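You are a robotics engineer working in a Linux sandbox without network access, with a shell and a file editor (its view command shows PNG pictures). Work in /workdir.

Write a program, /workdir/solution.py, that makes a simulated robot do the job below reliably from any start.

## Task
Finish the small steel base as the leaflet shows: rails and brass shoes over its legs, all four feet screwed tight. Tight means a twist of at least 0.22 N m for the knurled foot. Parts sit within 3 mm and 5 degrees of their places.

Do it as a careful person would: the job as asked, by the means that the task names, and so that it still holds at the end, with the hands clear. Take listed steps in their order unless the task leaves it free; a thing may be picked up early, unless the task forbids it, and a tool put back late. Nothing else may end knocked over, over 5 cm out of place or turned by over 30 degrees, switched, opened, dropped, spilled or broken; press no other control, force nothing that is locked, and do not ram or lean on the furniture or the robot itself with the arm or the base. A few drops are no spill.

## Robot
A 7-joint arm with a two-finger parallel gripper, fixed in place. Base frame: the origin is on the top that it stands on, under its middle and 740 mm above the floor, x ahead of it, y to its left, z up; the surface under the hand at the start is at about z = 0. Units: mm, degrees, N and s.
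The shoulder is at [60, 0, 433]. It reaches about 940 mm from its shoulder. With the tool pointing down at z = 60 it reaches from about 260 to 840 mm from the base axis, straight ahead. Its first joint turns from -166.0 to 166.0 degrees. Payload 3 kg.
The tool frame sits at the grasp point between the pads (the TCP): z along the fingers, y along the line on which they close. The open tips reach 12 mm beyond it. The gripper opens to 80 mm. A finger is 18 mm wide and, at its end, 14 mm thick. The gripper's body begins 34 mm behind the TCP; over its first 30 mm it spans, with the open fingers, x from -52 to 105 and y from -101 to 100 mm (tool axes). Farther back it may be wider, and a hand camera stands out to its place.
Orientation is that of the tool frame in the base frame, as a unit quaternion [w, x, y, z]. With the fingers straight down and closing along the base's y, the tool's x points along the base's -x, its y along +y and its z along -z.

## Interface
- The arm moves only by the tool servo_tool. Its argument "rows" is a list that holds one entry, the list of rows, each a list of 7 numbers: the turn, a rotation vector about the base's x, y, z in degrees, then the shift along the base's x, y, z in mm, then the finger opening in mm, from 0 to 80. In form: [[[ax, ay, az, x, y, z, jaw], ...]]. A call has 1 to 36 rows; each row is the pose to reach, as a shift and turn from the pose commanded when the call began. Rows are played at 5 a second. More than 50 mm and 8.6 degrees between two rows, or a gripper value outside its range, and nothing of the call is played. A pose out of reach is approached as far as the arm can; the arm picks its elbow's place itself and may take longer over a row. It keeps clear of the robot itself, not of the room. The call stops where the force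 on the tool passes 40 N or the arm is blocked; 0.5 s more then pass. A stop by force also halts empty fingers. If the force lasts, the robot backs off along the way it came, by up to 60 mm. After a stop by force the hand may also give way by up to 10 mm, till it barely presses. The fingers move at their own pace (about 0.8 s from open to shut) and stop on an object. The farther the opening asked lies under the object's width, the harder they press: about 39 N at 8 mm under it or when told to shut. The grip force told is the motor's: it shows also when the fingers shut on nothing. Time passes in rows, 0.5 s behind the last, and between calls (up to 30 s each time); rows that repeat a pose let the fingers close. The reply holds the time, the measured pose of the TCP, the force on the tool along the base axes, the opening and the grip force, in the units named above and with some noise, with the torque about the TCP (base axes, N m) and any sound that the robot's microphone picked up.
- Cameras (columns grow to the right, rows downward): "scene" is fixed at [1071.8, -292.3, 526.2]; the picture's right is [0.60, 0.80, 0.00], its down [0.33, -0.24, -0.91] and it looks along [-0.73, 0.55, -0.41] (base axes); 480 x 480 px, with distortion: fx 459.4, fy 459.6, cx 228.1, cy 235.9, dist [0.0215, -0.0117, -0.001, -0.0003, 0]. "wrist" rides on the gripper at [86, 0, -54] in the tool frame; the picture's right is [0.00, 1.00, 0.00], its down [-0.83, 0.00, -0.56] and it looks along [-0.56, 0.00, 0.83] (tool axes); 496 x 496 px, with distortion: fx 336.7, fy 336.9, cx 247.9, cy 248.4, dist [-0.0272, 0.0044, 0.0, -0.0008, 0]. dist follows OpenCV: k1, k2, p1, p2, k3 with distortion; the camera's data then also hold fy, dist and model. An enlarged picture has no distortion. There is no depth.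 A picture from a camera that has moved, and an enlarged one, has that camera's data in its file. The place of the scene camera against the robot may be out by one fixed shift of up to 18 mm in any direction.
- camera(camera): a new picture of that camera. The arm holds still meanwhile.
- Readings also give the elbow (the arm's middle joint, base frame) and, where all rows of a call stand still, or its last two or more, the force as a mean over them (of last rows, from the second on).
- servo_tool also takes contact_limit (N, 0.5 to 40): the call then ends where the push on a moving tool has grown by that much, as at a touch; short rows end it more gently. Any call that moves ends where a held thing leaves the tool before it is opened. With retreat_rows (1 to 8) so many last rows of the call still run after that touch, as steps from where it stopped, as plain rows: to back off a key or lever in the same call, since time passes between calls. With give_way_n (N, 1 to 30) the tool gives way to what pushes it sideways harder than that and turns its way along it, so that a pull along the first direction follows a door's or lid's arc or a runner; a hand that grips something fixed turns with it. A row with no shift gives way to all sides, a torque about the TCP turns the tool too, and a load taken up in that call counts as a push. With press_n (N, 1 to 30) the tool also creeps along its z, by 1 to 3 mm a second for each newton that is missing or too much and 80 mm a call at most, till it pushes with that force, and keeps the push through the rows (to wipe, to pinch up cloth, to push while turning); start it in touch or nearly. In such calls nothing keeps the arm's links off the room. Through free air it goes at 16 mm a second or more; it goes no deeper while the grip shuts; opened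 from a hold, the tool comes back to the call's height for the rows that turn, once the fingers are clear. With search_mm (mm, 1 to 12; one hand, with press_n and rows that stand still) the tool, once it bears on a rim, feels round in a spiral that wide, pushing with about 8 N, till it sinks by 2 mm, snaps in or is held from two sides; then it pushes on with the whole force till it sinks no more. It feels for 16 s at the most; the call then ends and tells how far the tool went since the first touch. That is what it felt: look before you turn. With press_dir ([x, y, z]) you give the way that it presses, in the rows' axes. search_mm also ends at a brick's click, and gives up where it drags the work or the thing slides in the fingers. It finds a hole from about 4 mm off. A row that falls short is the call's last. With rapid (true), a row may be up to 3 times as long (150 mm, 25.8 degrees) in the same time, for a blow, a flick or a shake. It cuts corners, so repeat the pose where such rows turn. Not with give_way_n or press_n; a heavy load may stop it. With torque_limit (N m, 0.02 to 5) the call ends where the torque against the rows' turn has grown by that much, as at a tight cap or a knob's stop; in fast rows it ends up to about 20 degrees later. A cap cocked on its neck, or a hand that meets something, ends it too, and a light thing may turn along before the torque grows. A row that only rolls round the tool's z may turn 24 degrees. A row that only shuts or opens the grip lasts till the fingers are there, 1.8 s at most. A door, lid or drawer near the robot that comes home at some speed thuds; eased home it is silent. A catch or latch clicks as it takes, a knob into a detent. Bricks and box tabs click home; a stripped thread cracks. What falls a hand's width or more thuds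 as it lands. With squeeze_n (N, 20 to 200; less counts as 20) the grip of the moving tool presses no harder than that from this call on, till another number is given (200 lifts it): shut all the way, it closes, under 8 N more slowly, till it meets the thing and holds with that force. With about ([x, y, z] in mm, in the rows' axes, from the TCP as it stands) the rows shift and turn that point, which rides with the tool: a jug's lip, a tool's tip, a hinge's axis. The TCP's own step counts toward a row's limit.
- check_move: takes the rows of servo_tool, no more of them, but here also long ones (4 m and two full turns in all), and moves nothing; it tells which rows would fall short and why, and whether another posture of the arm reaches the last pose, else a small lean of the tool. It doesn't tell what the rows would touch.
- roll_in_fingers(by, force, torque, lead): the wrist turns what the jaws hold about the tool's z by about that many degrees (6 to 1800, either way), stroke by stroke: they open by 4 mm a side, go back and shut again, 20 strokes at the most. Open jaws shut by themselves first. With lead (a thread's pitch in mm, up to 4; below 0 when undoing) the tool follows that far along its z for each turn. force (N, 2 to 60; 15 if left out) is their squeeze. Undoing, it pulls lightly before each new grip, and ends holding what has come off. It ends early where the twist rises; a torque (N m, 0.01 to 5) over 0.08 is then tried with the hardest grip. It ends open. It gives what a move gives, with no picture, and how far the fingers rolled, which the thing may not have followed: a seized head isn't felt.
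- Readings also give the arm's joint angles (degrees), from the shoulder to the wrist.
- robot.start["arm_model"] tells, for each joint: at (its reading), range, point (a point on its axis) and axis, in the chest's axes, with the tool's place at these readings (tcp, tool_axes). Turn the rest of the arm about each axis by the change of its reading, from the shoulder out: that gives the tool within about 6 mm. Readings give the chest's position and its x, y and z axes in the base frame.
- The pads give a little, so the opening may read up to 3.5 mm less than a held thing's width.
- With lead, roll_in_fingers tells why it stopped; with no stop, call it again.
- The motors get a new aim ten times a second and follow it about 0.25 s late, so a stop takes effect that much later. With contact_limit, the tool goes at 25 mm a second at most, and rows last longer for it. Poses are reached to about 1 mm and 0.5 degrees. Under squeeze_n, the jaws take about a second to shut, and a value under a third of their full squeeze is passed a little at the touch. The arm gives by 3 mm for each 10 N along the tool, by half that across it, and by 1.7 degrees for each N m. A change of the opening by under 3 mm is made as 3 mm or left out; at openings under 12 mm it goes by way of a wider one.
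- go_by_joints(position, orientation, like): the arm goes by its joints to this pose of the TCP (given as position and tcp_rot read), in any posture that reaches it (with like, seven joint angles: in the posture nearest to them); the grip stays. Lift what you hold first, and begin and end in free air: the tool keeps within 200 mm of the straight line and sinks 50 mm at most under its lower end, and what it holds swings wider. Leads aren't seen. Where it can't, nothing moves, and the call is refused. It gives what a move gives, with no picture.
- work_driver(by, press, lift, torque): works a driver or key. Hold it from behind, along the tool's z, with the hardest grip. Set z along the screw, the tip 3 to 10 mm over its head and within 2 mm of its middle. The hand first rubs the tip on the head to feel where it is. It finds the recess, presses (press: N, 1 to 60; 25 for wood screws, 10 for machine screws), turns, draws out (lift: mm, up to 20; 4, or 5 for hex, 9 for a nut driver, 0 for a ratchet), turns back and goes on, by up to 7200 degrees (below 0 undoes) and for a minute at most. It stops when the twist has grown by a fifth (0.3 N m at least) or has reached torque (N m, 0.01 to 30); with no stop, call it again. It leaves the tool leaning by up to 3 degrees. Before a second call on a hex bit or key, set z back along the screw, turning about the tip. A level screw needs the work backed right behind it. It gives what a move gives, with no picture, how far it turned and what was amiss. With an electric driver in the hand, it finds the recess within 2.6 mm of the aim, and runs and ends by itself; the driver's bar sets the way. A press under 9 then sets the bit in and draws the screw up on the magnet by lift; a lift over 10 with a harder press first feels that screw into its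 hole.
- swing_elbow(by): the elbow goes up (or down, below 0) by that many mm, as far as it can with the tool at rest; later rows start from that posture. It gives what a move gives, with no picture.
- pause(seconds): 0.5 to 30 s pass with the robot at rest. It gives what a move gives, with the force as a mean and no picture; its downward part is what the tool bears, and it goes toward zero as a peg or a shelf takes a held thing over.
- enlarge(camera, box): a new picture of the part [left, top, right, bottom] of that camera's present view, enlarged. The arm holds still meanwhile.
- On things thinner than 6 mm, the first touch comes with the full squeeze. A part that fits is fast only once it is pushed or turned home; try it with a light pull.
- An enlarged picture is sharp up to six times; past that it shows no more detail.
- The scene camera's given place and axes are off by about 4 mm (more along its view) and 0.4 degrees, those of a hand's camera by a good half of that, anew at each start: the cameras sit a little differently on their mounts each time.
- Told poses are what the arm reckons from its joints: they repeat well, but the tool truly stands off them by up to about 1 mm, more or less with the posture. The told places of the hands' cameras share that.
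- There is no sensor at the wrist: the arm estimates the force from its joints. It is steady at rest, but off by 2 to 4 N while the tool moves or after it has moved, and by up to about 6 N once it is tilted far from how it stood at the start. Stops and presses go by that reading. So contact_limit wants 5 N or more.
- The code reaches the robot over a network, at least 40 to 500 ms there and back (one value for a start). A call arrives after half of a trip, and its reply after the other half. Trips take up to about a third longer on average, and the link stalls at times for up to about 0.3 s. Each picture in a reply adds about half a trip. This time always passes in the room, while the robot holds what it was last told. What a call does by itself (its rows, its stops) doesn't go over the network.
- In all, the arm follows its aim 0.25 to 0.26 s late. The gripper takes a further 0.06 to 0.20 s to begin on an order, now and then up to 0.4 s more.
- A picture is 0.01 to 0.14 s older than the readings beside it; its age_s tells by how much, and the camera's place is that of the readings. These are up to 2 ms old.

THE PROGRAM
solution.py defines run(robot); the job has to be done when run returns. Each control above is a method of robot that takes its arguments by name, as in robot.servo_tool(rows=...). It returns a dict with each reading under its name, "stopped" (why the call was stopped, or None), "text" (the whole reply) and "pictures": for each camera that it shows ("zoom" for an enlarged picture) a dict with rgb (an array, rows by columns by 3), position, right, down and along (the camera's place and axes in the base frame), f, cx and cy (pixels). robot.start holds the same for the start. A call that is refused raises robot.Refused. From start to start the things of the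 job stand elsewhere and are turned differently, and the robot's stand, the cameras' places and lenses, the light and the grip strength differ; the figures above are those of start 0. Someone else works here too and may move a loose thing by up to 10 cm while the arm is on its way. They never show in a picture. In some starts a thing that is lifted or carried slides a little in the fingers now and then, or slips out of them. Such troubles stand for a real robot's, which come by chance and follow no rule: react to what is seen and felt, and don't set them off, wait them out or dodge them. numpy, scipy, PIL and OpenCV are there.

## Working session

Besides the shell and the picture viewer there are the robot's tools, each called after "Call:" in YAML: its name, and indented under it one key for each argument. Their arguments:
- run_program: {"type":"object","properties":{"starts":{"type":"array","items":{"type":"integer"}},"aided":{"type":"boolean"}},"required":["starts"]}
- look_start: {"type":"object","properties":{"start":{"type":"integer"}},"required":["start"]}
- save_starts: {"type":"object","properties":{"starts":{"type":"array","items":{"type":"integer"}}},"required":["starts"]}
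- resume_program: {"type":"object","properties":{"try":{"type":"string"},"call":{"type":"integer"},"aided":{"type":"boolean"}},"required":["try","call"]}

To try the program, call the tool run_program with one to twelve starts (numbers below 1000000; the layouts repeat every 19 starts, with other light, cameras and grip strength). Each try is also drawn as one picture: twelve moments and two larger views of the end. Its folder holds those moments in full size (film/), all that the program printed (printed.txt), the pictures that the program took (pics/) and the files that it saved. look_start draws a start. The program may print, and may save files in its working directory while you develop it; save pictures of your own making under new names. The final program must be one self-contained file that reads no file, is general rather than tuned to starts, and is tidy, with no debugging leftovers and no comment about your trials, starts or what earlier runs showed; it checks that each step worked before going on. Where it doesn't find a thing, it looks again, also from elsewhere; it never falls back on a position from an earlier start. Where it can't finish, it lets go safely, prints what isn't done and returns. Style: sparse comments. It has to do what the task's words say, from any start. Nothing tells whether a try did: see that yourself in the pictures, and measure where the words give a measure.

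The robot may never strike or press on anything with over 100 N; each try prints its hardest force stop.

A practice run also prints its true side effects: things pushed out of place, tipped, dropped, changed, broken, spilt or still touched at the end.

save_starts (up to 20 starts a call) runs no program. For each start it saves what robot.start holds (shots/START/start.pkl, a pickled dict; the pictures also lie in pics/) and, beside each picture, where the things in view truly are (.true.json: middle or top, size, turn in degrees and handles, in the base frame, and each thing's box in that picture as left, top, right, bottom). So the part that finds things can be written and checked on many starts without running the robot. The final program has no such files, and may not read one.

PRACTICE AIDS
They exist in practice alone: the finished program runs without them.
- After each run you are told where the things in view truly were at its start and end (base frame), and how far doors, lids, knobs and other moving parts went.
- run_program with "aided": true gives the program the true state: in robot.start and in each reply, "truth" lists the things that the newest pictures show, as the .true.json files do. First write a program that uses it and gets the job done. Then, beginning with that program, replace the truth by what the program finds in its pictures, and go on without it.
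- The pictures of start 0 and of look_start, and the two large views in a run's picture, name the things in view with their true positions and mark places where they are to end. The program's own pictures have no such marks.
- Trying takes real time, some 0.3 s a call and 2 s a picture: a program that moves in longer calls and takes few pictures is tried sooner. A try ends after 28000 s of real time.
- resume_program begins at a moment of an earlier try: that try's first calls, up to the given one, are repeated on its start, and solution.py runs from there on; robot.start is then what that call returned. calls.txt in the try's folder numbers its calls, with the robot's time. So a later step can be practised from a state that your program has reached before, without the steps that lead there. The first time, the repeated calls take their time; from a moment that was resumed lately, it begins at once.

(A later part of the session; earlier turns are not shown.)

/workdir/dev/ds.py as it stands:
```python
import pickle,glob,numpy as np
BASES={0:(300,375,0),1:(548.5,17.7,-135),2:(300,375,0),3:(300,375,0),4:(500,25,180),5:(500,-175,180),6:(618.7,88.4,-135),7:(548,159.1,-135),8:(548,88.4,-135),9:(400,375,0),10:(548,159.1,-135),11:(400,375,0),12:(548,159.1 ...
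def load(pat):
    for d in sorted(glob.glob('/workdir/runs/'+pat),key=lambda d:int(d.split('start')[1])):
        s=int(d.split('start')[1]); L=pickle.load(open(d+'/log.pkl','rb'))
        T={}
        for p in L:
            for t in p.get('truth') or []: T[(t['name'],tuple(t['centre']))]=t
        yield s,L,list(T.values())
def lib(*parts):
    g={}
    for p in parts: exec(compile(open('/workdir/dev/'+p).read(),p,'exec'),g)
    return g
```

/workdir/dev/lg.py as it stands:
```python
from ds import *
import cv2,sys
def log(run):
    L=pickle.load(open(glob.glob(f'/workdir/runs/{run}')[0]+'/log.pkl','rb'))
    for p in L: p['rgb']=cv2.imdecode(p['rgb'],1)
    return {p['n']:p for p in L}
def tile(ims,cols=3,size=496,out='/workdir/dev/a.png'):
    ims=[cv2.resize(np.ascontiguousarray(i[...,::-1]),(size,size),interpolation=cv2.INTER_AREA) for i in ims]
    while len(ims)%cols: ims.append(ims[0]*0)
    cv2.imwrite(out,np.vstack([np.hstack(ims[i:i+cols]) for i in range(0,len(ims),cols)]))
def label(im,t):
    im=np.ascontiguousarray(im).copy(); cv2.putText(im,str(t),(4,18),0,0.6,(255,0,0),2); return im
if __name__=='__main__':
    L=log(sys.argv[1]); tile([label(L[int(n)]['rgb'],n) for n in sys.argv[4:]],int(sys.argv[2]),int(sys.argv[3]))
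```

Call:
run_program:
  starts: [147,152,155,156,141,159,160,161,162,163,164,165]
  aided: false

```text
start 147: the program ran to its end; ended at 846 s after 416 calls; force stops 0; side effects: none; picture: runs/029_start147/film.png
truly, at the start (base frame, mm): long walnut rail middle [671.0, 343.0, 7.0], turned -46.0 degrees; long walnut rail middle [708.0, 449.0, 7.0], turned -48.0 degrees; short maple rail middle [429.0, -23.0, 7.0], turned -46.0 degrees; short maple rail middle [367.0, -68.0, 7.0], turned -46.0 degrees; brass leg shoe middle [471.0, 310.0, 17.0], turned -83.0 degrees; brass leg shoe middle [253.0, 246.0, 17.0], turned 157.0 degrees; brass leg shoe middle [421.0, 255.0, 17.0], turned -43.0 degrees; brass leg shoe middle [165.0, 119.0, 17.0], turned -27.0 degrees; knurled foot middle [325.0, 284.0, 18.0], turned 131.0 degrees; knurled foot middle [423.0, 377.0, 18.0], turned -85.0 degrees; knurled foot middle [210.0, 182.0, 18.0], turned -84.0 degrees; knurled foot middle [352.0, 196.0, 22.0], turned 174.0 degrees
truly, at the end (base frame, mm): long walnut rail middle [493.0, 216.0, 87.0], turned -135.0 degrees; long walnut rail middle [606.0, 103.0, 87.0], turned -135.0 degrees; short maple rail middle [620.0, -143.0, 7.0], turned -146.0 degrees; short maple rail middle [459.0, 71.0, 101.0], turned -45.0 degrees; brass leg shoe middle [471.0, 310.0, 17.0], turned -83.0 degrees; brass leg shoe middle [253.0, 246.0, 17.0], turned 157.0 degrees; brass leg shoe middle [421.0, 255.0, 17.0], turned -43.0 degrees; brass leg shoe middle [165.0, 119.0, 17.0], turned -27.0 degrees; knurled foot middle [325.0, 284.0, 18.0], turned 131.0 degrees; knurled foot middle [423.0, 377.0, 18.0], turned -85.0 degrees; knurled foot middle [210.0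, 182.0, 18.0], turned -84.0 degrees; knurled foot middle [352.0, 196.0, 22.0], turned 174.0 degrees; leaflet middle [944.0, 211.0, 133.0], turned -134.0 degrees; small steel base middle [548.0, 159.0, 70.0], turned -135.0 degrees
the arm was stopped: stopped in row 6: the held thing left the tool; looking again
the arm was stopped: stopped in row 6: the held thing left the tool; looking again
the arm was stopped: stopped in row 14: the held thing left the tool; looking again
the short maple rail isn't where it was; looking again
the fingers met something on the way to the short maple rail; looking again
the arm was stopped: stopped in row 5: the held thing left the tool; looking again
the fingers met something on the way to the short maple rail; looking again
the fingers met something on the way to the short maple rail; looking again
no free way for the hand was found; looking again

start 152: the program ran to its end; ended at 1465 s after 814 calls; force stops 0; side effects: none; picture: runs/029_start152/film.png
truly, at the start (base frame, mm): long walnut rail middle [90.0, 334.0, 7.0], turned 93.0 degrees; long walnut rail middle [-6.0, 325.0, 7.0], turned 90.0 degrees; short maple rail middle [503.0, 382.0, 7.0], turned 89.0 degrees; short maple rail middle [612.0, 432.0, 7.0], turned 79.0 degrees; brass leg shoe middle [419.0, 87.0, 17.0], turned -156.0 degrees; brass leg shoe middle [246.0, 240.0, 17.0], turned -121.0 degrees; brass leg shoe middle [475.0, 70.0, 17.0], turned -56.0 degrees; brass leg shoe middle [239.0, 140.0, 17.0], turned -160.0 degrees; knurled foot middle [325.0, 226.0, 18.0], turned 120.0 degrees; knurled foot middle [478.0, 147.0, 18.0], turned -86.0 degrees; knurled foot middle [312.0, 100.0, 18.0], turned 7.0 degrees; knurled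 foot middle [617.0, 210.0, 22.0], turned 0.0 degrees; small steel base middle [300.0, 375.0, 70.0], turned 0.0 degrees; leaflet middle [8.0, 621.0, 133.0], turned 1.0 degrees
truly, at the end (base frame, mm): long walnut rail middle [303.0, 456.0, 87.0], turned 180.0 degrees; long walnut rail middle [302.0, 297.0, 87.0], turned 180.0 degrees; short maple rail middle [427.0, 376.0, 101.0], turned 90.0 degrees; short maple rail middle [177.0, 377.0, 101.0], turned 90.0 degrees; brass leg shoe middle [427.0, 456.0, 125.0], turned -91.0 degrees; brass leg shoe middle [427.0, 296.0, 125.0], turned -92.0 degrees; brass leg shoe middle [177.0, 456.0, 125.0], turned -1.0 degrees; brass leg shoe middle [177.0, 297.0, 125.0], turned 179.0 degrees; knurled foot middle [177.0, 456.0, 146.0], turned 21.0 degrees; knurled foot middle [177.0, 296.0, 146.0], turned -177.0 degrees; knurled foot middle [427.0, 456.0, 146.0], turned -94.0 degrees; knurled foot middle [427.0, 296.0, 146.0], turned -79.0 degrees; small steel base middle [302.0, 376.0, 70.0], turned 0.0 degrees
the arm was stopped: stopped in row 4: the held thing left the tool; looking again
The base is finished.

start 155: the program ran to its end; ended at 1404 s after 797 calls; force stops 0; side effects: none; picture: runs/029_start155/film.png
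truly, at the start (base frame, mm): long walnut rail middle [101.0, 327.0, 7.0], turned 87.0 degrees; long walnut rail middle [-1.0, 328.0, 7.0], turned 84.0 degrees; short maple rail middle [501.0, 393.0, 7.0], turned 89.0 degrees; short maple rail middle [617.0, 365.0, 7.0], turned 77.0 degrees; brass leg shoe middle [460.0, 106.0, 17.0], turned 179.0 degrees; brass leg shoe middle [250.0, 158.0, 17.0], turned 41.0 degrees; brass leg shoe middle [397.0, 124.0, 17.0], turned 122.0 degrees; brass leg shoe middle [336.0, 178.0, 17.0], turned 89.0 degrees; knurled foot middle [179.0, 224.0, 18.0], turned 43.0 degrees; knurled foot middle [717.0, 204.0, 18.0], turned 51.0 degrees; knurled foot middle [603.0, 182.0, 21.0], turned 177.0 degrees; knurled foot middle [547.0, 109.0, 18.0], turned -65.0 degrees; small steel base middle [300.0, 375.0, 70.0], turned 0.0 degrees; leaflet middle [0.0, 624.0, 133.0], turned 0.0 degrees
truly, at the end (base frame, mm): long walnut rail middle [297.0, 455.0, 87.0], turned 179.0 degrees; long walnut rail middle [294.0, 296.0, 87.0], turned -1.0 degrees; short maple rail middle [420.0, 372.0, 101.0], turned 89.0 degrees; short maple rail middle [170.0, 378.0, 101.0], turned 88.0 degrees; brass leg shoe middle [173.0, 458.0, 125.0], turned -93.0 degrees; brass leg shoe middle [169.0, 299.0, 125.0], turned -3.0 degrees; brass leg shoe middle [418.0, 292.0, 125.0], turned 88.0 degrees; brass leg shoe middle [422.0, 452.0, 125.0], turned 87.0 degrees; knurled foot middle [423.0, 452.0, 146.0], turned 7.0 degrees; knurled foot middle [173.0, 458.0, 146.0], turned -11.0 degrees; knurled foot middle [419.0, 292.0, 146.0], turned 96.0 degrees; knurled foot middle [169.0, 298.0, 146.0], turned -134.0 degrees; small steel base middle [296.0, 375.0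, 70.0], turned -1.0 degrees
the brass shoe isn't where it was; looking again
The base is finished.

start 156: the program ran to its end; ended at 1659 s after 926 calls; force stops 0; side effects: none; picture: runs/029_start156/film.png
truly, at the start (base frame, mm): long walnut rail middle [694.0, 106.0, 7.0], turned -92.0 degrees; long walnut rail middle [763.0, 105.0, 7.0], turned -90.0 degrees; short maple rail middle [312.0, -43.0, 7.0], turned -90.0 degrees; short maple rail middle [242.0, -107.0, 7.0], turned -93.0 degrees; brass leg shoe middle [567.0, 165.0, 17.0], turned -125.0 degrees; brass leg shoe middle [450.0, 289.0, 17.0], turned -65.0 degrees; brass leg shoe middle [576.0, 300.0, 17.0], turned 107.0 degrees; brass leg shoe middle [508.0, 173.0, 17.0], turned -153.0 degrees; knurled foot middle [299.0, 295.0, 18.0], turned 95.0 degrees; knurled foot middle [573.0, 244.0, 18.0], turned -83.0 degrees; knurled foot middle [391.0, 312.0, 18.0], turned 7.0 degrees; knurled foot middle [231.0, 264.0, 18.0], turned -137.0 degrees; small steel base middle [500.0, 25.0, 70.0], turned 180.0 degrees
truly, at the end (base frame, mm): long walnut rail middle [502.0, 105.0, 87.0], turned 0.0 degrees; long walnut rail middle [500.0, -55.0, 87.0], turned 180.0 degrees; short maple rail middle [625.0, 23.0, 101.0], turned -90.0 degrees; short maple rail middle [375.0, 24.0, 101.0], turned -90.0 degrees; brass leg shoe middle [376.0, 105.0, 125.0], turned 88.0 degrees; brass leg shoe middle [625.0, -56.0, 125.0], turned -92.0 degrees; brass leg shoe middle [626.0, 104.0, 125.0], turned -1.0 degrees; brass leg shoe middle [375.0, -55.0, 125.0], turned 178.0 degrees; knurled foot middle [626.0, 104.0, 146.0], turned -69.0 degrees; knurled foot middle [376.0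, 105.0, 146.0], turned 107.0 degrees; knurled foot middle [625.0, -56.0, 146.0], turned -167.0 degrees; knurled foot middle [375.0, -55.0, 146.0], turned 32.0 degrees; small steel base middle [500.0, 25.0, 70.0], turned 180.0 degrees
the arm was stopped: stopped in row 19: the held thing left the tool; looking again
the brass shoe isn't where it was; looking again
the arm was stopped: stopped in row 6: the held thing left the tool; looking again
the arm was stopped: stopped in row 3: the held thing left the tool; looking again
The base is finished.

start 141: the program ran to its end; ended at 1525 s after 831 calls; force stops 0; side effects: none; picture: runs/029_start141/film.png
truly, at the start (base frame, mm): long walnut rail middle [619.0, 317.0, 7.0], turned -45.0 degrees; long walnut rail middle [741.0, 341.0, 7.0], turned -50.0 degrees; short maple rail middle [407.0, -63.0, 7.0], turned -40.0 degrees; short maple rail middle [342.0, -149.0, 7.0], turned -30.0 degrees; brass leg shoe middle [492.0, 330.0, 17.0], turned -74.0 degrees; brass leg shoe middle [500.0, 249.0, 17.0], turned -161.0 degrees; brass leg shoe middle [459.0, 212.0, 17.0], turned -128.0 degrees; brass leg shoe middle [553.0, 286.0, 17.0], turned -12.0 degrees; knurled foot middle [414.0, 168.0, 18.0], turned -116.0 degrees; knurled foot middle [405.0, 261.0, 18.0], turned -179.0 degrees; knurled foot middle [273.0, 86.0, 21.0], turned -68.0 degrees; knurled foot middle [292.0, 197.0, 18.0], turned -59.0 degrees; small steel base middle [548.0, 88.0, 70.0], turned -135.0 degrees
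truly, at the end (base frame, mm): long walnut rail middle [492.0, 143.0, 87.0], turned 45.0 degrees; long walnut rail middle [606.0, 30.0, 87.0], turned 45.0 degrees; short maple rail middle [638.0, 175.0, 101.0], turned -45.0 degrees; short maple rail middle [460.0, -1.0, 101.0], turned -45.0 degrees; brass leg shoe middle [516.0, -58.0, 125.0], turned -46.0 degrees; brass leg shoe middle [693.0, 118.0, 125.0], turned 134.0 degrees; brass leg shoe middle [404.0, 55.0, 125.0], turned -137.0 degrees; brass leg shoe middle [581.0, 231.0, 125.0], turned -47.0 degrees; knurled foot middle [404.0, 56.0, 146.0], turned 60.0 degrees; knurled foot middle [694.0, 118.0, 146.0], turned 30.0 degrees; knurled foot middle [516.0, -58.0, 146.0], turned 166.0 degrees; knurled foot middle [581.0, 232.0, 146.0], turned 161.0 degrees; small steel base middle [549.0, 87.0, 70.0], turned -135.0 degrees
The base is finished.

start 159: the program ran to its end; ended at 1641 s after 847 calls; force stops 0; side effects: none; picture: runs/029_start159/film.png
truly, at the start (base frame, mm): long walnut rail middle [676.0, 324.0, 7.0], turned -51.0 degrees; long walnut rail middle [722.0, 499.0, 7.0], turned 133.0 degrees; short maple rail middle [468.0, -58.0, 7.0], turned -41.0 degrees; short maple rail middle [319.0, -65.0, 7.0], turned -57.0 degrees; brass leg shoe middle [490.0, 299.0, 17.0], turned 124.0 degrees; brass leg shoe middle [443.0, 251.0, 17.0], turned 155.0 degrees; brass leg shoe middle [407.0, 296.0, 17.0], turned -86.0 degrees; brass leg shoe middle [277.0, 212.0, 17.0], turned -136.0 degrees; knurled foot middle [439.0, 369.0, 18.0], turned 30.0 degrees; knurled foot middle [231.0, 120.0, 18.0], turned 110.0 degrees; knurled foot middle [334.0, 370.0, 18.0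], turned -18.0 degrees; knurled foot middle [351.0, 76.0, 18.0], turned -132.0 degrees
truly, at the end (base frame, mm): long walnut rail middle [493.0, 218.0, 87.0], turned -135.0 degrees; long walnut rail middle [605.0, 104.0, 87.0], turned 45.0 degrees; short maple rail middle [637.0, 249.0, 101.0], turned 135.0 degrees; short maple rail middle [460.0, 73.0, 101.0], turned -45.0 degrees; brass leg shoe middle [580.0, 306.0, 125.0], turned 134.0 degrees; brass leg shoe middle [404.0, 129.0, 125.0], turned 134.0 degrees; brass leg shoe middle [517.0, 16.0, 125.0], turned -137.0 degrees; brass leg shoe middle [693.0, 193.0, 125.0], turned 134.0 degrees; knurled foot middle [404.0, 129.0, 146.0], turned -115.0 degrees; knurled foot middle [694.0, 193.0, 146.0], turned -4.0 degrees; knurled foot middle [581.0, 306.0, 146.0], turned -164.0 degrees; knurled foot middle [517.0, 16.0, 146.0], turned 131.0 degrees; small steel base middle [549.0, 161.0, 70.0], turned -135.0 degrees
the short maple rail isn't where it was; looking again
The base is finished.

start 160: the program ran to its end; ended at 1535 s after 824 calls; force stops 0; side effects: none; picture: runs/029_start160/film.png
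truly, at the start (base frame, mm): long walnut rail middle [619.0, 317.0, 7.0], turned -44.0 degrees; long walnut rail middle [741.0, 341.0, 7.0], turned -50.0 degrees; short maple rail middle [407.0, -63.0, 7.0], turned -40.0 degrees; short maple rail middle [342.0, -149.0, 7.0], turned -30.0 degrees; brass leg shoe middle [492.0, 330.0, 17.0], turned -74.0 degrees; brass leg shoe middle [500.0, 249.0, 17.0], turned -161.0 degrees; brass leg shoe middle [459.0, 212.0, 17.0], turned -128.0 degrees; brass leg shoe middle [553.0, 286.0, 17.0], turned -12.0 degrees; knurled foot middle [414.0, 168.0, 18.0], turned -116.0 degrees; knurled foot middle [405.0, 261.0, 18.0], turned -179.0 degrees; knurled foot middle [273.0, 86.0, 21.0], turned -68.0 degrees; knurled foot middle [292.0, 197.0, 18.0], turned -59.0 degrees
truly, at the end (base frame, mm): long walnut rail middle [492.0, 145.0, 87.0], turned 45.0 degrees; long walnut rail middle [606.0, 32.0, 87.0], turned 45.0 degrees; short maple rail middle [637.0, 179.0, 101.0], turned -45.0 degrees; short maple rail middle [461.0, 1.0, 101.0], turned -45.0 degrees; brass leg shoe middle [517.0, -56.0, 125.0], turned -46.0 degrees; brass leg shoe middle [581.0, 234.0, 125.0], turned 134.0 degrees; brass leg shoe middle [404.0, 57.0, 125.0], turned -136.0 degrees; brass leg shoe middle [694.0, 121.0, 125.0], turned -46.0 degrees; knurled foot middle [581.0, 234.0, 146.0], turned 93.0 degrees; knurled foot middle [694.0, 121.0, 146.0], turned 50.0 degrees; knurled foot middle [518.0, -56.0, 146.0], turned -177.0 degrees; knurled foot middle [404.0, 57.0, 146.0], turned 164.0 degrees; small steel base middle [549.0, 89.0, 70.0], turned -135.0 degrees
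The base is finished.

start 161: the program ran to its end; ended at 1544 s after 857 calls; force stops 0; side effects: none; picture: runs/029_start161/film.png
truly, at the start (base frame, mm): long walnut rail middle [195.0, 350.0, 7.0], turned 89.0 degrees; long walnut rail middle [79.0, 331.0, 7.0], turned 97.0 degrees; short maple rail middle [622.0, 445.0, 7.0], turned 90.0 degrees; short maple rail middle [731.0, 373.0, 7.0], turned 103.0 degrees; brass leg shoe middle [318.0, 111.0, 17.0], turned -18.0 degrees; brass leg shoe middle [392.0, 226.0, 17.0], turned -126.0 degrees; brass leg shoe middle [481.0, 69.0, 17.0], turned 6.0 degrees; brass leg shoe middle [315.0, 217.0, 17.0], turned 79.0 degrees; knurled foot middle [692.0, 89.0, 18.0], turned -157.0 degrees; knurled foot middle [582.0, 133.0, 18.0], turned 96.0 degrees; knurled foot middle [415.0, 163.0, 18.0], turned 90.0 degrees; knurled foot middle [717.0, 210.0, 22.0], turned 0.0 degrees; small steel base middle [400.0, 375.0, 70.0], turned 0.0 degrees
truly, at the end (base frame, mm): long walnut rail middle [406.0, 452.0, 87.0], turned 0.0 degrees; long walnut rail middle [404.0, 292.0, 87.0], turned -1.0 degrees; short maple rail middle [529.0, 370.0, 101.0], turned 89.0 degrees; short maple rail middle [280.0, 373.0, 101.0], turned -91.0 degrees; brass leg shoe middle [529.0, 291.0, 125.0], turned -2.0 degrees; brass leg shoe middle [280.0, 453.0, 125.0], turned -92.0 degrees; brass leg shoe middle [279.0, 293.0, 125.0], turned 88.0 degrees; brass leg shoe middle [530.0, 451.0, 125.0], turned 178.0 degrees; knurled foot middle [280.0, 453.0, 146.0], turned 142.0 degrees; knurled foot middle [279.0, 293.0, 146.0], turned 23.0 degrees; knurled foot middle [530.0, 451.0, 146.0], turned -4.0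 degrees; knurled foot middle [529.0, 291.0, 146.0], turned -68.0 degrees; small steel base middle [405.0, 372.0, 70.0], turned 0.0 degrees
The base is finished.

start 162: the program ran to its end; ended at 1422 s after 835 calls; force stops 0; side effects: none; picture: runs/029_start162/film.png
truly, at the start (base frame, mm): long walnut rail middle [635.0, 356.0, 7.0], turned 140.0 degrees; long walnut rail middle [739.0, 430.0, 7.0], turned -34.0 degrees; short maple rail middle [413.0, -3.0, 7.0], turned -41.0 degrees; short maple rail middle [370.0, -78.0, 7.0], turned -49.0 degrees; brass leg shoe middle [446.0, 303.0, 17.0], turned -140.0 degrees; brass leg shoe middle [395.0, 355.0, 17.0], turned 23.0 degrees; brass leg shoe middle [336.0, 392.0, 17.0], turned 161.0 degrees; brass leg shoe middle [202.0, 143.0, 17.0], turned -63.0 degrees; knurled foot middle [266.0, 167.0, 18.0], turned -79.0 degrees; knurled foot middle [469.0, 386.0, 18.0], turned -34.0 degrees; knurled foot middle [255.0, 100.0, 22.0], turned -135.0 degrees; knurled foot middle [418.0, 232.0, 18.0], turned 0.0 degrees
truly, at the end (base frame, mm): long walnut rail middle [494.0, 217.0, 87.0], turned 45.0 degrees; long walnut rail middle [607.0, 104.0, 87.0], turned 45.0 degrees; short maple rail middle [638.0, 249.0, 101.0], turned 135.0 degrees; short maple rail middle [461.0, 73.0, 101.0], turned -45.0 degrees; brass leg shoe middle [695.0, 192.0, 125.0], turned -46.0 degrees; brass leg shoe middle [405.0, 129.0, 125.0], turned 44.0 degrees; brass leg shoe middle [582.0, 305.0, 125.0], turned 134.0 degrees; brass leg shoe middle [518.0, 16.0, 125.0], turned -136.0 degrees; knurled foot middle [695.0, 193.0, 146.0], turned 50.0 degrees; knurled foot middle [582.0, 306.0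, 146.0], turned 160.0 degrees; knurled foot middle [518.0, 16.0, 146.0], turned 109.0 degrees; knurled foot middle [405.0, 129.0, 146.0], turned -141.0 degrees; small steel base middle [550.0, 161.0, 70.0], turned -135.0 degrees
the fingers met something on the way to the long walnut rail; looking again
the arm was stopped: stopped in row 4: the held thing left the tool; looking again
The base is finished.

start 163: the program ran to its end; ended at 1468 s after 799 calls; force stops 0; side effects: none; picture: runs/029_start163/film.png
truly, at the start (base frame, mm): long walnut rail middle [182.0, 271.0, 7.0], turned 86.0 degrees; long walnut rail middle [40.0, 341.0, 7.0], turned -70.0 degrees; short maple rail middle [602.0, 377.0, 7.0], turned -96.0 degrees; short maple rail middle [721.0, 413.0, 7.0], turned 77.0 degrees; brass leg shoe middle [433.0, 234.0, 17.0], turned 6.0 degrees; brass leg shoe middle [367.0, 209.0, 17.0], turned -159.0 degrees; brass leg shoe middle [682.0, 100.0, 17.0], turned 160.0 degrees; brass leg shoe middle [487.0, 93.0, 17.0], turned 20.0 degrees; knurled foot middle [447.0, 167.0, 18.0], turned 72.0 degrees; knurled foot middle [581.0, 210.0, 22.0], turned 0.0 degrees; knurled foot middle [552.0, 79.0, 18.0], turned -5.0 degrees; knurled foot middle [717.0, 210.0, 22.0], turned 0.0 degrees; small steel base middle [400.0, 375.0, 70.0], turned 0.0 degrees; leaflet middle [115.0, 624.0, 133.0], turned -1.0 degrees
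truly, at the end (base frame, mm): long walnut rail middle [399.0, 457.0, 87.0], turned 0.0 degrees; long walnut rail middle [400.0, 297.0, 87.0], turned 180.0 degrees; short maple rail middle [275.0, 377.0, 101.0], turned -90.0 degrees; short maple rail middle [524.0, 377.0, 101.0], turned 90.0 degrees; brass leg shoe middle [274.0, 297.0, 125.0], turned 89.0 degrees; brass leg shoe middle [524.0, 296.0, 125.0], turned 179.0 degrees; brass leg shoe middle [525.0, 457.0, 125.0], turned 179.0 degrees; brass leg shoe middle [275.0, 457.0, 125.0], turned 89.0 degrees; knurled foot middle [275.0, 457.0, 146.0], turned -26.0 degrees; knurled foot middle [525.0, 296.0, 146.0], turned -132.0 degrees; knurled foot middle [275.0, 297.0, 146.0], turned -69.0 degrees; knurled foot middle [525.0, 456.0, 146.0], turned -68.0 degrees; small steel base middle [400.0, 377.0, 70.0], turned 0.0 degrees
the long walnut rail isn't where it was; looking again
The base is finished.

start 164: the program ran to its end; ended at 1797 s after 853 calls; force stops 0; side effects: none; picture: runs/029_start164/film.png
truly, at the start (base frame, mm): long walnut rail middle [625.0, 368.0, 7.0], turned -43.0 degrees; long walnut rail middle [713.0, 448.0, 7.0], turned 115.0 degrees; short maple rail middle [456.0, -43.0, 7.0], turned -52.0 degrees; short maple rail middle [354.0, -90.0, 7.0], turned -57.0 degrees; brass leg shoe middle [486.0, 302.0, 17.0], turned 95.0 degrees; brass leg shoe middle [293.0, 297.0, 17.0], turned 16.0 degrees; brass leg shoe middle [261.0, 208.0, 17.0], turned 174.0 degrees; brass leg shoe middle [217.0, 257.0, 17.0], turned -145.0 degrees; knurled foot middle [182.0, 174.0, 18.0], turned 106.0 degrees; knurled foot middle [513.0, 371.0, 18.0], turned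 -17.0 degrees; knurled foot middle [255.0, 100.0, 22.0], turned -135.0 degrees; knurled foot middle [414.0, 322.0, 18.0], turned 26.0 degrees
truly, at the end (base frame, mm): long walnut rail middle [495.0, 216.0, 87.0], turned 45.0 degrees; long walnut rail middle [608.0, 104.0, 87.0], turned -135.0 degrees; short maple rail middle [639.0, 248.0, 101.0], turned 135.0 degrees; short maple rail middle [463.0, 71.0, 101.0], turned -45.0 degrees; brass leg shoe middle [406.0, 128.0, 125.0], turned 43.0 degrees; brass leg shoe middle [582.0, 305.0, 125.0], turned -46.0 degrees; brass leg shoe middle [695.0, 192.0, 125.0], turned -137.0 degrees; brass leg shoe middle [519.0, 15.0, 125.0], turned 44.0 degrees; knurled foot middle [696.0, 192.0, 146.0], turned -159.0 degrees; knurled foot middle [582.0, 305.0, 146.0], turned -59.0 degrees; knurled foot middle [519.0, 15.0, 146.0], turned 99.0 degrees; knurled foot middle [406.0, 128.0, 146.0], turned -140.0 degrees; small steel base middle [551.0, 160.0, 70.0], turned -135.0 degrees
the arm was stopped: stopped in row 4: the held thing left the tool; looking again
the arm was stopped: stopped in row 9: the held thing left the tool; looking again
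The base is finished.

start 165: the program ran to its end; ended at 1762 s after 863 calls; force stops 0; side effects: none; picture: runs/029_start165/film.png
truly, at the start (base frame, mm): long walnut rail middle [725.0, -145.0, 7.0], turned -74.0 degrees; long walnut rail middle [872.0, -36.0, 7.0], turned 102.0 degrees; short maple rail middle [290.0, -262.0, 7.0], turned -87.0 degrees; short maple rail middle [209.0, -273.0, 7.0], turned -96.0 degrees; brass leg shoe middle [385.0, 75.0, 17.0], turned -114.0 degrees; brass leg shoe middle [621.0, 39.0, 17.0], turned -117.0 degrees; brass leg shoe middle [533.0, 39.0, 17.0], turned 100.0 degrees; brass leg shoe middle [472.0, -15.0, 17.0], turned 41.0 degrees; knurled foot middle [470.0, 60.0, 18.0], turned 32.0 degrees; knurled foot middle [350.0, 142.0, 18.0], turned -11.0 degrees; knurled foot middle [302.0, -61.0, 18.0], turned 180.0 degrees; knurled foot middle [189.0, 79.0, 18.0], turned -4.0 degrees; small steel base middle [500.0, -175.0, 70.0], turned 180.0 degrees
truly, at the end (base frame, mm): long walnut rail middle [501.0, -94.0, 87.0], turned 0.0 degrees; long walnut rail middle [499.0, -254.0, 87.0], turned 0.0 degrees; short maple rail middle [625.0, -175.0, 101.0], turned -91.0 degrees; short maple rail middle [375.0, -173.0, 101.0], turned -90.0 degrees; brass leg shoe middle [376.0, -93.0, 125.0], turned 178.0 degrees; brass leg shoe middle [626.0, -95.0, 125.0], turned -92.0 degrees; brass leg shoe middle [625.0, -255.0, 125.0], turned 178.0 degrees; brass leg shoe middle [375.0, -253.0, 125.0], turned 88.0 degrees; knurled foot middle [376.0, -93.0, 146.0], turned -129.0 degrees; knurled foot middle [625.0, -255.0, 146.0], turned 167.0 degrees; knurled foot middle [375.0, -253.0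, 146.0], turned 132.0 degrees; knurled foot middle [626.0, -95.0, 146.0], turned 46.0 degrees; small steel base middle [500.0, -174.0, 70.0], turned 179.0 degrees
the arm was stopped: stopped in row 8: the held thing left the tool; looking again
The base is finished.
```

```bash
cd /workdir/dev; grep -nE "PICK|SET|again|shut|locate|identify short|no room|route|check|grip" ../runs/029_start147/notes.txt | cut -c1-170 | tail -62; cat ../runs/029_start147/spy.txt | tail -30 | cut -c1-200
```

```text
59:112 t=199 c=41 PICK long walnut rail [707. 452.   7.] 0 grip [145.   2.   5.] tilt 18 jaw 27 lifts 2
60:117 t=214 c=41 locate long walnut rail 0.93 [ 0.4 -1.3 -0.3] 0.93
61:119 t=222 c=41 shut 14.1
67:137 t=262 c=46 PICK long walnut rail [564. 501.   7.] 0 grip [-57.   0.   1.] tilt 10 jaw 58 lifts 2
68:142 t=269 c=47 locate long walnut rail 0.93 [-0.1 -1.6 -0.5] 0.93
69:144 t=278 c=47 shut 43.5
70:146 t=280 c=47 grip 0.91 [1.76 0.77 0.73] 0.3
73:147 t=282 c=47 PRINT the arm was stopped: stopped in row 6: the held thing left the tool; looking again
80:168 t=318 c=53 PICK long walnut rail [565. 501.   6.] 0 grip [-57.   0.   1.] tilt 10 jaw 58 lifts 2
81:173 t=325 c=54 locate long walnut rail 0.91 [ 0.5 -1.8 -0.5] 0.81
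82:175 t=333 c=54 shut 43.5
83:177 t=336 c=54 grip 0.88 [-0.17  0.71  0.65] 3.9
86:180 t=343 c=54 grip 0.89 [-0.4   0.23 -1.77] 2.9
94:193 t=370 c=55 PICK short maple rail [367. -66.   6.] 0 grip [12.  0.  1.] tilt 10 jaw 58 lifts 2
95:198 t=376 c=55 locate short maple rail 0.9 [-1.  -1.4 -0.5] 0.91
96:198 t=376 c=55 locate short maple rail 0.76 [-1.6 -1.1 -0.5] 0.75
97:200 t=385 c=55 shut 43.5
98:202 t=387 c=55 grip 0.87 [-1.11  1.01 -1.09] 1.2
101:205 t=391 c=56 grip 0.8 [ 0.    0.07 -0.07] 0.0
105:210 t=404 c=60 PICK short maple rail [428. -22.   5.] 0 grip [-54.   0.   3.] tilt 40 jaw 58 lifts 3
106:215 t=414 c=60 locate short maple rail 0.95 [-0.5  0.5  0.1] 0.95
107:217 t=423 c=60 shut 43.5
108:219 t=426 c=60 grip 0.98 [-0.11  1.27 -0.43] 0.6
109:219 t=426 c=61 SET DOWN 0 [ 561. -155.   17.]
110:229 t=452 c=63 identify short maple rail [0.91] [ 588. -106.    6.] 0
116:238 t=472 c=65 PICK short maple rail [ 588. -106.    6.] 0 grip [-18.   0.   1.] tilt 10 jaw 58 lifts 2
117:243 t=480 c=66 locate short maple rail 0.95 [-0.8 -1.8 -0.4] 0.95
118:245 t=488 c=66 shut 43.5
119:247 t=490 c=66 grip 0.96 [ 0.64  1.01 -0.77] 0.7
122:248 t=494 c=66 PRINT the arm was stopped: stopped in row 14: the held thing left the tool; looking again
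124:259 t=509 c=69 identify short maple rail [0.96] [628. -29.   6.] 0
125:259 t=509 c=72 PICK short maple rail [628. -29.   6.] 0 grip [-101.    0.    2.] tilt 0 jaw 27 lifts 2
126:264 t=522 c=73 locate short maple rail 0.96 [-0.5 -1.   0.4] 0.96
127:266 t=530 c=73 shut 14.1
132:281 t=564 c=76 PICK short maple rail [ 589. -133.    6.] 0 grip [-12.   0.   1.] tilt 10 jaw 58 lifts 2
133:286 t=572 c=77 locate short maple rail 0.04 [0.5 8.4 0.1] 0.02
134:286 t=572 c=77 PRINT the short maple rail isn't where it was; looking again
136:296 t=588 c=80 identify short maple rail [0.93] [ 620. -212.    6.] 0
137:296 t=588 c=83 PICK short maple rail [ 620. -212.    6.] 0 grip [-101.   -0.    2.] tilt 0 jaw 27 lifts 2
138:301 t=603 c=83 locate short maple rail 0.94 [-0.9 -2.1 -0.2] 0.95
139:304 t=612 c=83 PRINT the fingers met something on the way to the short maple rail; looking again
141:314 t=629 c=87 identify short maple rail [0.91] [ 620. -211.    6.] 0
142:314 t=629 c=89 PICK short maple rail [ 620. -211.    6.] 0 grip [-100.    1.    4.] tilt 10 jaw 27 lifts 2
143:319 t=644 c=89 locate short maple rail 0.93 [-0.9 -2.4 -0.1] 0.94
144:321 t=652 c=89 shut 14.1
145:329 t=670 c=92 identify short maple rail [0.95] [ 609. -134.    6.] 0
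150:337 t=688 c=93 PICK short maple rail [ 609. -134.    6.] 0 grip [-12.   0.   1.] tilt 10 jaw 58 lifts 2
151:337 t=688 c=93 route 12 14 (6, True, 11)
152:342 t=697 c=94 locate short maple rail 0.95 [-1.2 -2.2  0.1] 0.94
153:344 t=706 c=94 shut 43.5
154:346 t=708 c=94 grip 0.81 [ 0.45  0.88 -0.23] 1.3
157:347 t=710 c=94 PRINT the arm was stopped: stopped in row 5: the held thing left the tool; looking again
159:358 t=725 c=97 identify short maple rail [0.97] [ 619. -141.    6.] 0
164:366 t=744 c=99 PICK short maple rail [ 619. -141.    6.] 0 grip [-24.   0.  -0.] tilt 0 jaw 58 lifts 2
165:371 t=752 c=99 locate short maple rail 1.0 [-0.1 -1.6 -0.9] 1.0
166:374 t=760 c=99 PRINT the fingers met something on the way to the short maple rail; looking again
172:391 t=794 c=104 PICK short maple rail [ 619. -142.    5.] 0 grip [-36.  -0.  -0.] tilt 0 jaw 58 lifts 2
173:396 t=803 c=105 locate short maple rail 0.99 [0.  0.1 0.3] 0.99
174:399 t=812 c=105 PRINT the fingers met something on the way to the short maple rail; looking again
180:416 t=846 c=109 PICK short maple rail [ 619. -142.    5.] 0 grip [-36.  -0.   1.] tilt 10 jaw 58 lifts 2
181:416 t=846 c=110 route 3 3 (6, True, 11)
182:416 t=846 c=110 PRINT no free way for the hand was found; looking again
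387 enlarge {'camera': 'wrist', 'box': [194, 12, 302, 120]} rows= | 4.48 times; it has an f, cx and cy of its own
388 servo_tool {} rows=6 | t: 790.9 ; position: [582.7, 303.0, 195.3] ; tcp_rot: [0.0, 0.382, 0.924, -0.001] ; wrist_force: [-0.7, -0.4, 0.5] ; mean force: [-0.75, -0.35, 0.27] ; moment: [0.06, 0.05, 
389 enlarge {'camera': 'wrist', 'box': [197, 219, 291, 313]} rows= | 5.27 times; it has an f, cx and cy of its own
390 servo_tool {} rows=12 | t: 794.1 ; position: [742.3, 141.4, 219.8] ; tcp_rot: [0.0, 0.382, 0.924, 0.0] ; wrist_force: [-0.7, 0.5, -0.1] ; mean force: [-1.03, 0.51, -0.08] ; moment: [-0.15, -0.1, -
391 enlarge {'camera': 'wrist', 'box': [193, 10, 301, 118]} rows= | 4.48 times; it has an f, cx and cy of its own
392 servo_tool {} rows=6 | t: 796.4 ; position: [742.5, 141.4, 375.3] ; tcp_rot: [0.0, 0.382, 0.924, -0.001] ; wrist_force: [-0.1, -0.6, -0.6] ; moment: [0.04, 0.04, -0.22] ; opening: 57.9 ; finger_fo
393 go_by_joints {'position': [589.4289051560312, -162.1487770486418, 375.0], 'like': [-17.038206567986755, 4.507487605674912, 0.0, 121.59893007647275, 0.0, 53.89358231785231, -50.865137707108886], 'o
394 servo_tool {} rows=15 | t: 803.3 ; position: [589.2, -162.4, 74.0] ; tcp_rot: [-0.001, -0.292, 0.956, 0.0] ; wrist_force: [-1.3, 0.1, -0.3] ; mean force: [-1.3, 0.03, -0.21] ; moment: [-0.03, -0.1
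395 check_move {} rows=6 | every row is in reach
396 camera {'camera': 'wrist'} rows= | taken
397 servo_tool {'contact_limit': 7} rows=27 | t: 808.8 ; position: [589.5, -162.0, 30.0] ; tcp_rot: [0.002, -0.289, 0.957, -0.005] ; wrist_force: [-4.4, 2.7, 1.5] ; moment: [-0.51, -0.24, 0.06] ; open
398 servo_tool {'contact_limit': 6} rows=9 | t: 810.1 ; position: [589.4, -162.3, 29.6] ; tcp_rot: [0.001, -0.288, 0.958, -0.008] ; wrist_force: [-1.4, 0.0, -0.2] ; moment: [-0.08, 0.06, -0.01] ; open
399 servo_tool {} rows=4 | t: 811.5 ; position: [589.5, -162.1, 73.7] ; tcp_rot: [0.001, -0.292, 0.956, 0.001] ; wrist_force: [-1.6, -0.6, -1.2] ; moment: [-0.06, -0.04, -0.22] ; opening: 57.9 ; finge
400 servo_tool {} rows=2 | t: 812.5 ; position: [589.7, -162.1, 73.5] ; tcp_rot: [0.001, -0.292, 0.956, 0.001] ; wrist_force: [-1.6, -0.7, -1.2] ; mean force: [-1.62, -0.66, -1.16] ; moment: [-0.04, -
401 servo_tool {} rows=16 | t: 816.4 ; position: [589.0, -161.4, 154.1] ; tcp_rot: [0.0, -0.292, 0.956, 0.002] ; wrist_force: [-1.1, -0.2, -1.7] ; moment: [0.08, -0.07, -0.19] ; opening: 57.9 ; finger
402 servo_tool {} rows=6 | t: 818.2 ; position: [589.2, -161.8, 304.5] ; tcp_rot: [0.0, -0.292, 0.956, 0.002] ; wrist_force: [-0.2, -1.1, 0.1] ; moment: [0.04, 0.16, -0.12] ; opening: 80.1 ; finger_fo
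403 go_by_joints {'position': [508.15542290512883, 148.04965308615132, 686.7249122407358], 'like': [18.305126100732927, -33.15453024532709, 0.0, 125.53670431577804, 0.0, 53.61791071956208, -179.890736
404 servo_tool {} rows=5 | t: 823.7 ; position: [508.1, 148.2, 686.7] ; tcp_rot: [-0.047, 0.944, 0.15, 0.288] ; wrist_force: [-1.6, -0.1, 0.3] ; mean force: [-1.68, -0.15, 0.25] ; moment: [-0.16, 0.09
405 camera {'camera': 'wrist'} rows= | taken
406 enlarge {'camera': 'wrist', 'box': [156, 152, 342, 338]} rows= | 2.66 times; it has an f, cx and cy of its own
407 servo_tool {} rows=8 | t: 826.9 ; position: [421.6, 232.0, 686.4] ; tcp_rot: [-0.081, 0.918, 0.267, 0.283] ; wrist_force: [-1.9, -0.5, -0.5] ; mean force: [-1.84, -0.37, -0.52] ; moment: [-0.09, -
408 camera {'camera': 'wrist'} rows= | taken
409 servo_tool {} rows=1 | t: 831.5 ; position: [421.7, 232.0, 686.4] ; tcp_rot: [-0.081, 0.918, 0.267, 0.283] ; wrist_force: [-1.8, -0.5, -0.5] ; mean force: [-1.89, -0.51, -0.48] ; moment: [-0.11, -
410 go_by_joints {'position': [638.9500921505896, 246.61118336803327, 304.99999999999994], 'like': [17.230193088654143, 23.881283635060026, 4.089599411554438, 104.28318846092898, 9.020641239762732, 56
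411 servo_tool {} rows=8 | t: 840.2 ; position: [638.6, 246.9, 207.3] ; tcp_rot: [-0.081, 0.382, 0.92, 0.032] ; wrist_force: [-1.4, -0.7, 0.0] ; mean force: [-1.3, -0.76, -0.07] ; moment: [0.12, 0.18,
412 enlarge {'camera': 'wrist', 'box': [194, 11, 302, 119]} rows= | 4.48 times; it has an f, cx and cy of its own
413 servo_tool {} rows=6 | t: 842.2 ; position: [590.1, 295.7, 193.9] ; tcp_rot: [-0.081, 0.382, 0.92, 0.032] ; wrist_force: [-0.3, -0.2, -0.2] ; mean force: [-0.45, -0.33, -0.22] ; moment: [0.08, 0.1
414 enlarge {'camera': 'wrist', 'box': [197, 217, 291, 311]} rows= | 5.27 times; it has an f, cx and cy of its own
415 servo_tool {} rows=13 | t: 845.7 ; position: [751.1, 132.0, 206.8] ; tcp_rot: [-0.079, 0.38, 0.921, 0.034] ; wrist_force: [-1.5, -0.2, -0.5] ; mean force: [-1.37, -0.22, -0.55] ; moment: [0.16, -0
416 enlarge {'camera': 'wrist', 'box': [195, 9, 303, 117]} rows= | 4.48 times; it has an f, cx and cy of its own
```

```bash
cd /workdir/dev; cat ml.py | head -20; python3 ml.py 2 620 029_147:396,405; grep -E "^(303|304|373|374|397|398) " ../runs/029_start147/spy.txt | cut -c1-520
```

```text
# ml.py cols size RUN_startN:n ... pictures from several logs
from lg import *
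ims=[]; cache={}
for a in sys.argv[3:]:
    r,n=a.split(':'); L=cache.get(r) or cache.setdefault(r,log(r.replace('_','_start')))
    for k in n.split(','): k=min(L,key=lambda j:abs(j-int(k))); ims.append(label(L[k]['rgb'],r[4:]+':'+str(k)))
tile(ims,int(sys.argv[1]),int(sys.argv[2]))
303 servo_tool {'contact_limit': 6} rows=5 | t: 610.0 ; position: [542.9, -278.5, 24.6] ; tcp_rot: [0.002, 0.422, 0.907, -0.001] ; wrist_force: [-0.9, -0.4, 1.4] ; moment: [0.07, -0.13, -0.1] ; opening: 27.0 ; finger_force: 0.1 ; joint angles: [-28.7, 48.3, -0.9, 116.9, 2.3, 14.5, 18.3] ; stopped in row 3: the force on the tool changed by as much as was asked; the commanded pose now lies on the row's line, as far along as the tool got
304 servo_tool {} rows=4 | t: 611.5 ; position: [542.2, -278.5, 77.5] ; tcp_rot: [0.001, 0.422, 0.907, 0.0] ; wrist_force: [-0.6, 0.5, -0.5] ; moment: [-0.2, 0.0, -0.02] ; opening: 27.0 ; finger_force: 0.1 ; joint angles: [-28.4, 40.2, -1.3, 121.0, 2.4, 18.7, 18.2]
373 servo_tool {'contact_limit': 6} rows=10 | t: 758.9 ; position: [600.4, -155.3, 32.3] ; tcp_rot: [0.006, -0.289, 0.957, -0.01] ; wrist_force: [-1.2, 0.1, -0.2] ; moment: [0.1, -0.14, -0.18] ; opening: 57.9 ; finger_force: 0.2 ; joint angles: [-15.4, 47.5, -0.5, 117.2, -0.8, 14.1, -48.7] ; stopped in row 4: the force on the tool changed by as much as was asked; the commanded pose now lies on the row's line, as far along as the tool got
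374 servo_tool {} rows=4 | t: 760.3 ; position: [599.2, -155.3, 73.9] ; tcp_rot: [0.002, -0.289, 0.957, -0.007] ; wrist_force: [-1.3, -0.2, -0.8] ; moment: [-0.02, -0.01, -0.19] ; opening: 57.9 ; finger_force: 0.1 ; joint angles: [-15.7, 41.0, -0.3, 120.3, -0.9, 18.1, -48.7]
397 servo_tool {'contact_limit': 7} rows=27 | t: 808.8 ; position: [589.5, -162.0, 30.0] ; tcp_rot: [0.002, -0.289, 0.957, -0.005] ; wrist_force: [-4.4, 2.7, 1.5] ; moment: [-0.51, -0.24, 0.06] ; opening: 57.9 ; finger_force: 0.0 ; joint angles: [-16.8, 47.2, -0.2, 118.3, -0.7, 13.9, -49.9] ; stopped in row 22: the force on the tool changed by as much as was asked; the commanded pose now lies on the row's line, as far along as the tool got
398 servo_tool {'contact_limit': 6} rows=9 | t: 810.1 ; position: [589.4, -162.3, 29.6] ; tcp_rot: [0.001, -0.288, 0.958, -0.008] ; wrist_force: [-1.4, 0.0, -0.2] ; moment: [-0.08, 0.06, -0.01] ; opening: 57.9 ; finger_force: 0.1 ; joint angles: [-16.3, 47.2, -0.6, 118.4, -0.8, 13.8, -49.5] ; stopped in row 4: the force on the tool changed by as much as was asked; the commanded pose now lies on the row's line, as far along as the tool got
```

View /workdir/dev/a.png

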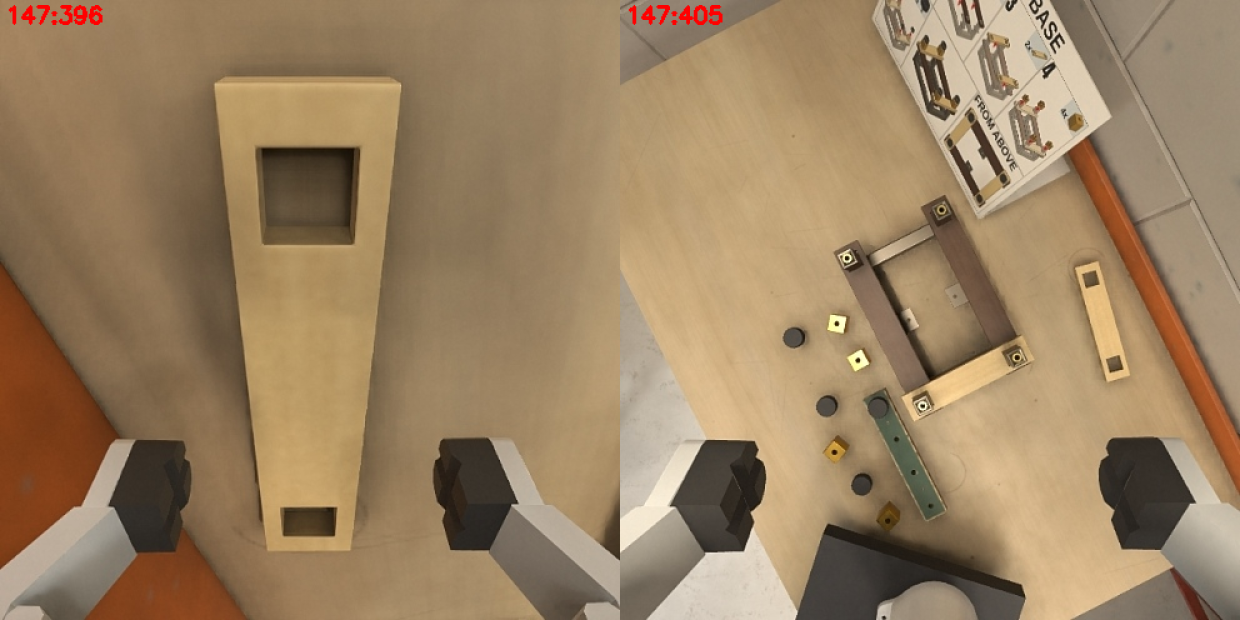

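```bash
cd /workdir/dev; cat lg.py | head -30; cat > x0.py <<'EOF'
from lg import *
import glob,cv2
ims=[]
for n in list(range(0,19,2))+[1001,1004]:
    f=glob.glob(f'/workdir/shots/{n}/pics/*scene.png')
    if f: ims.append(label(cv2.imread(f[0])[...,::-1].copy(),str(n)))
tile(ims,4,380)
EOF
python3 x0.py
```

```text
from ds import *
import cv2,sys
def log(run):
    L=pickle.load(open(glob.glob(f'/workdir/runs/{run}')[0]+'/log.pkl','rb'))
    for p in L: p['rgb']=cv2.imdecode(p['rgb'],1)
    return {p['n']:p for p in L}
def tile(ims,cols=3,size=496,out='/workdir/dev/a.png'):
    ims=[cv2.resize(np.ascontiguousarray(i[...,::-1]),(size,size),interpolation=cv2.INTER_AREA) for i in ims]
    while len(ims)%cols: ims.append(ims[0]*0)
    cv2.imwrite(out,np.vstack([np.hstack(ims[i:i+cols]) for i in range(0,len(ims),cols)]))
def label(im,t):
    im=np.ascontiguousarray(im).copy(); cv2.putText(im,str(t),(4,18),0,0.6,(255,0,0),2); return im
if __name__=='__main__':
    L=log(sys.argv[1]); tile([label(L[int(n)]['rgb'],n) for n in sys.argv[4:]],int(sys.argv[2]),int(sys.argv[3]))
```

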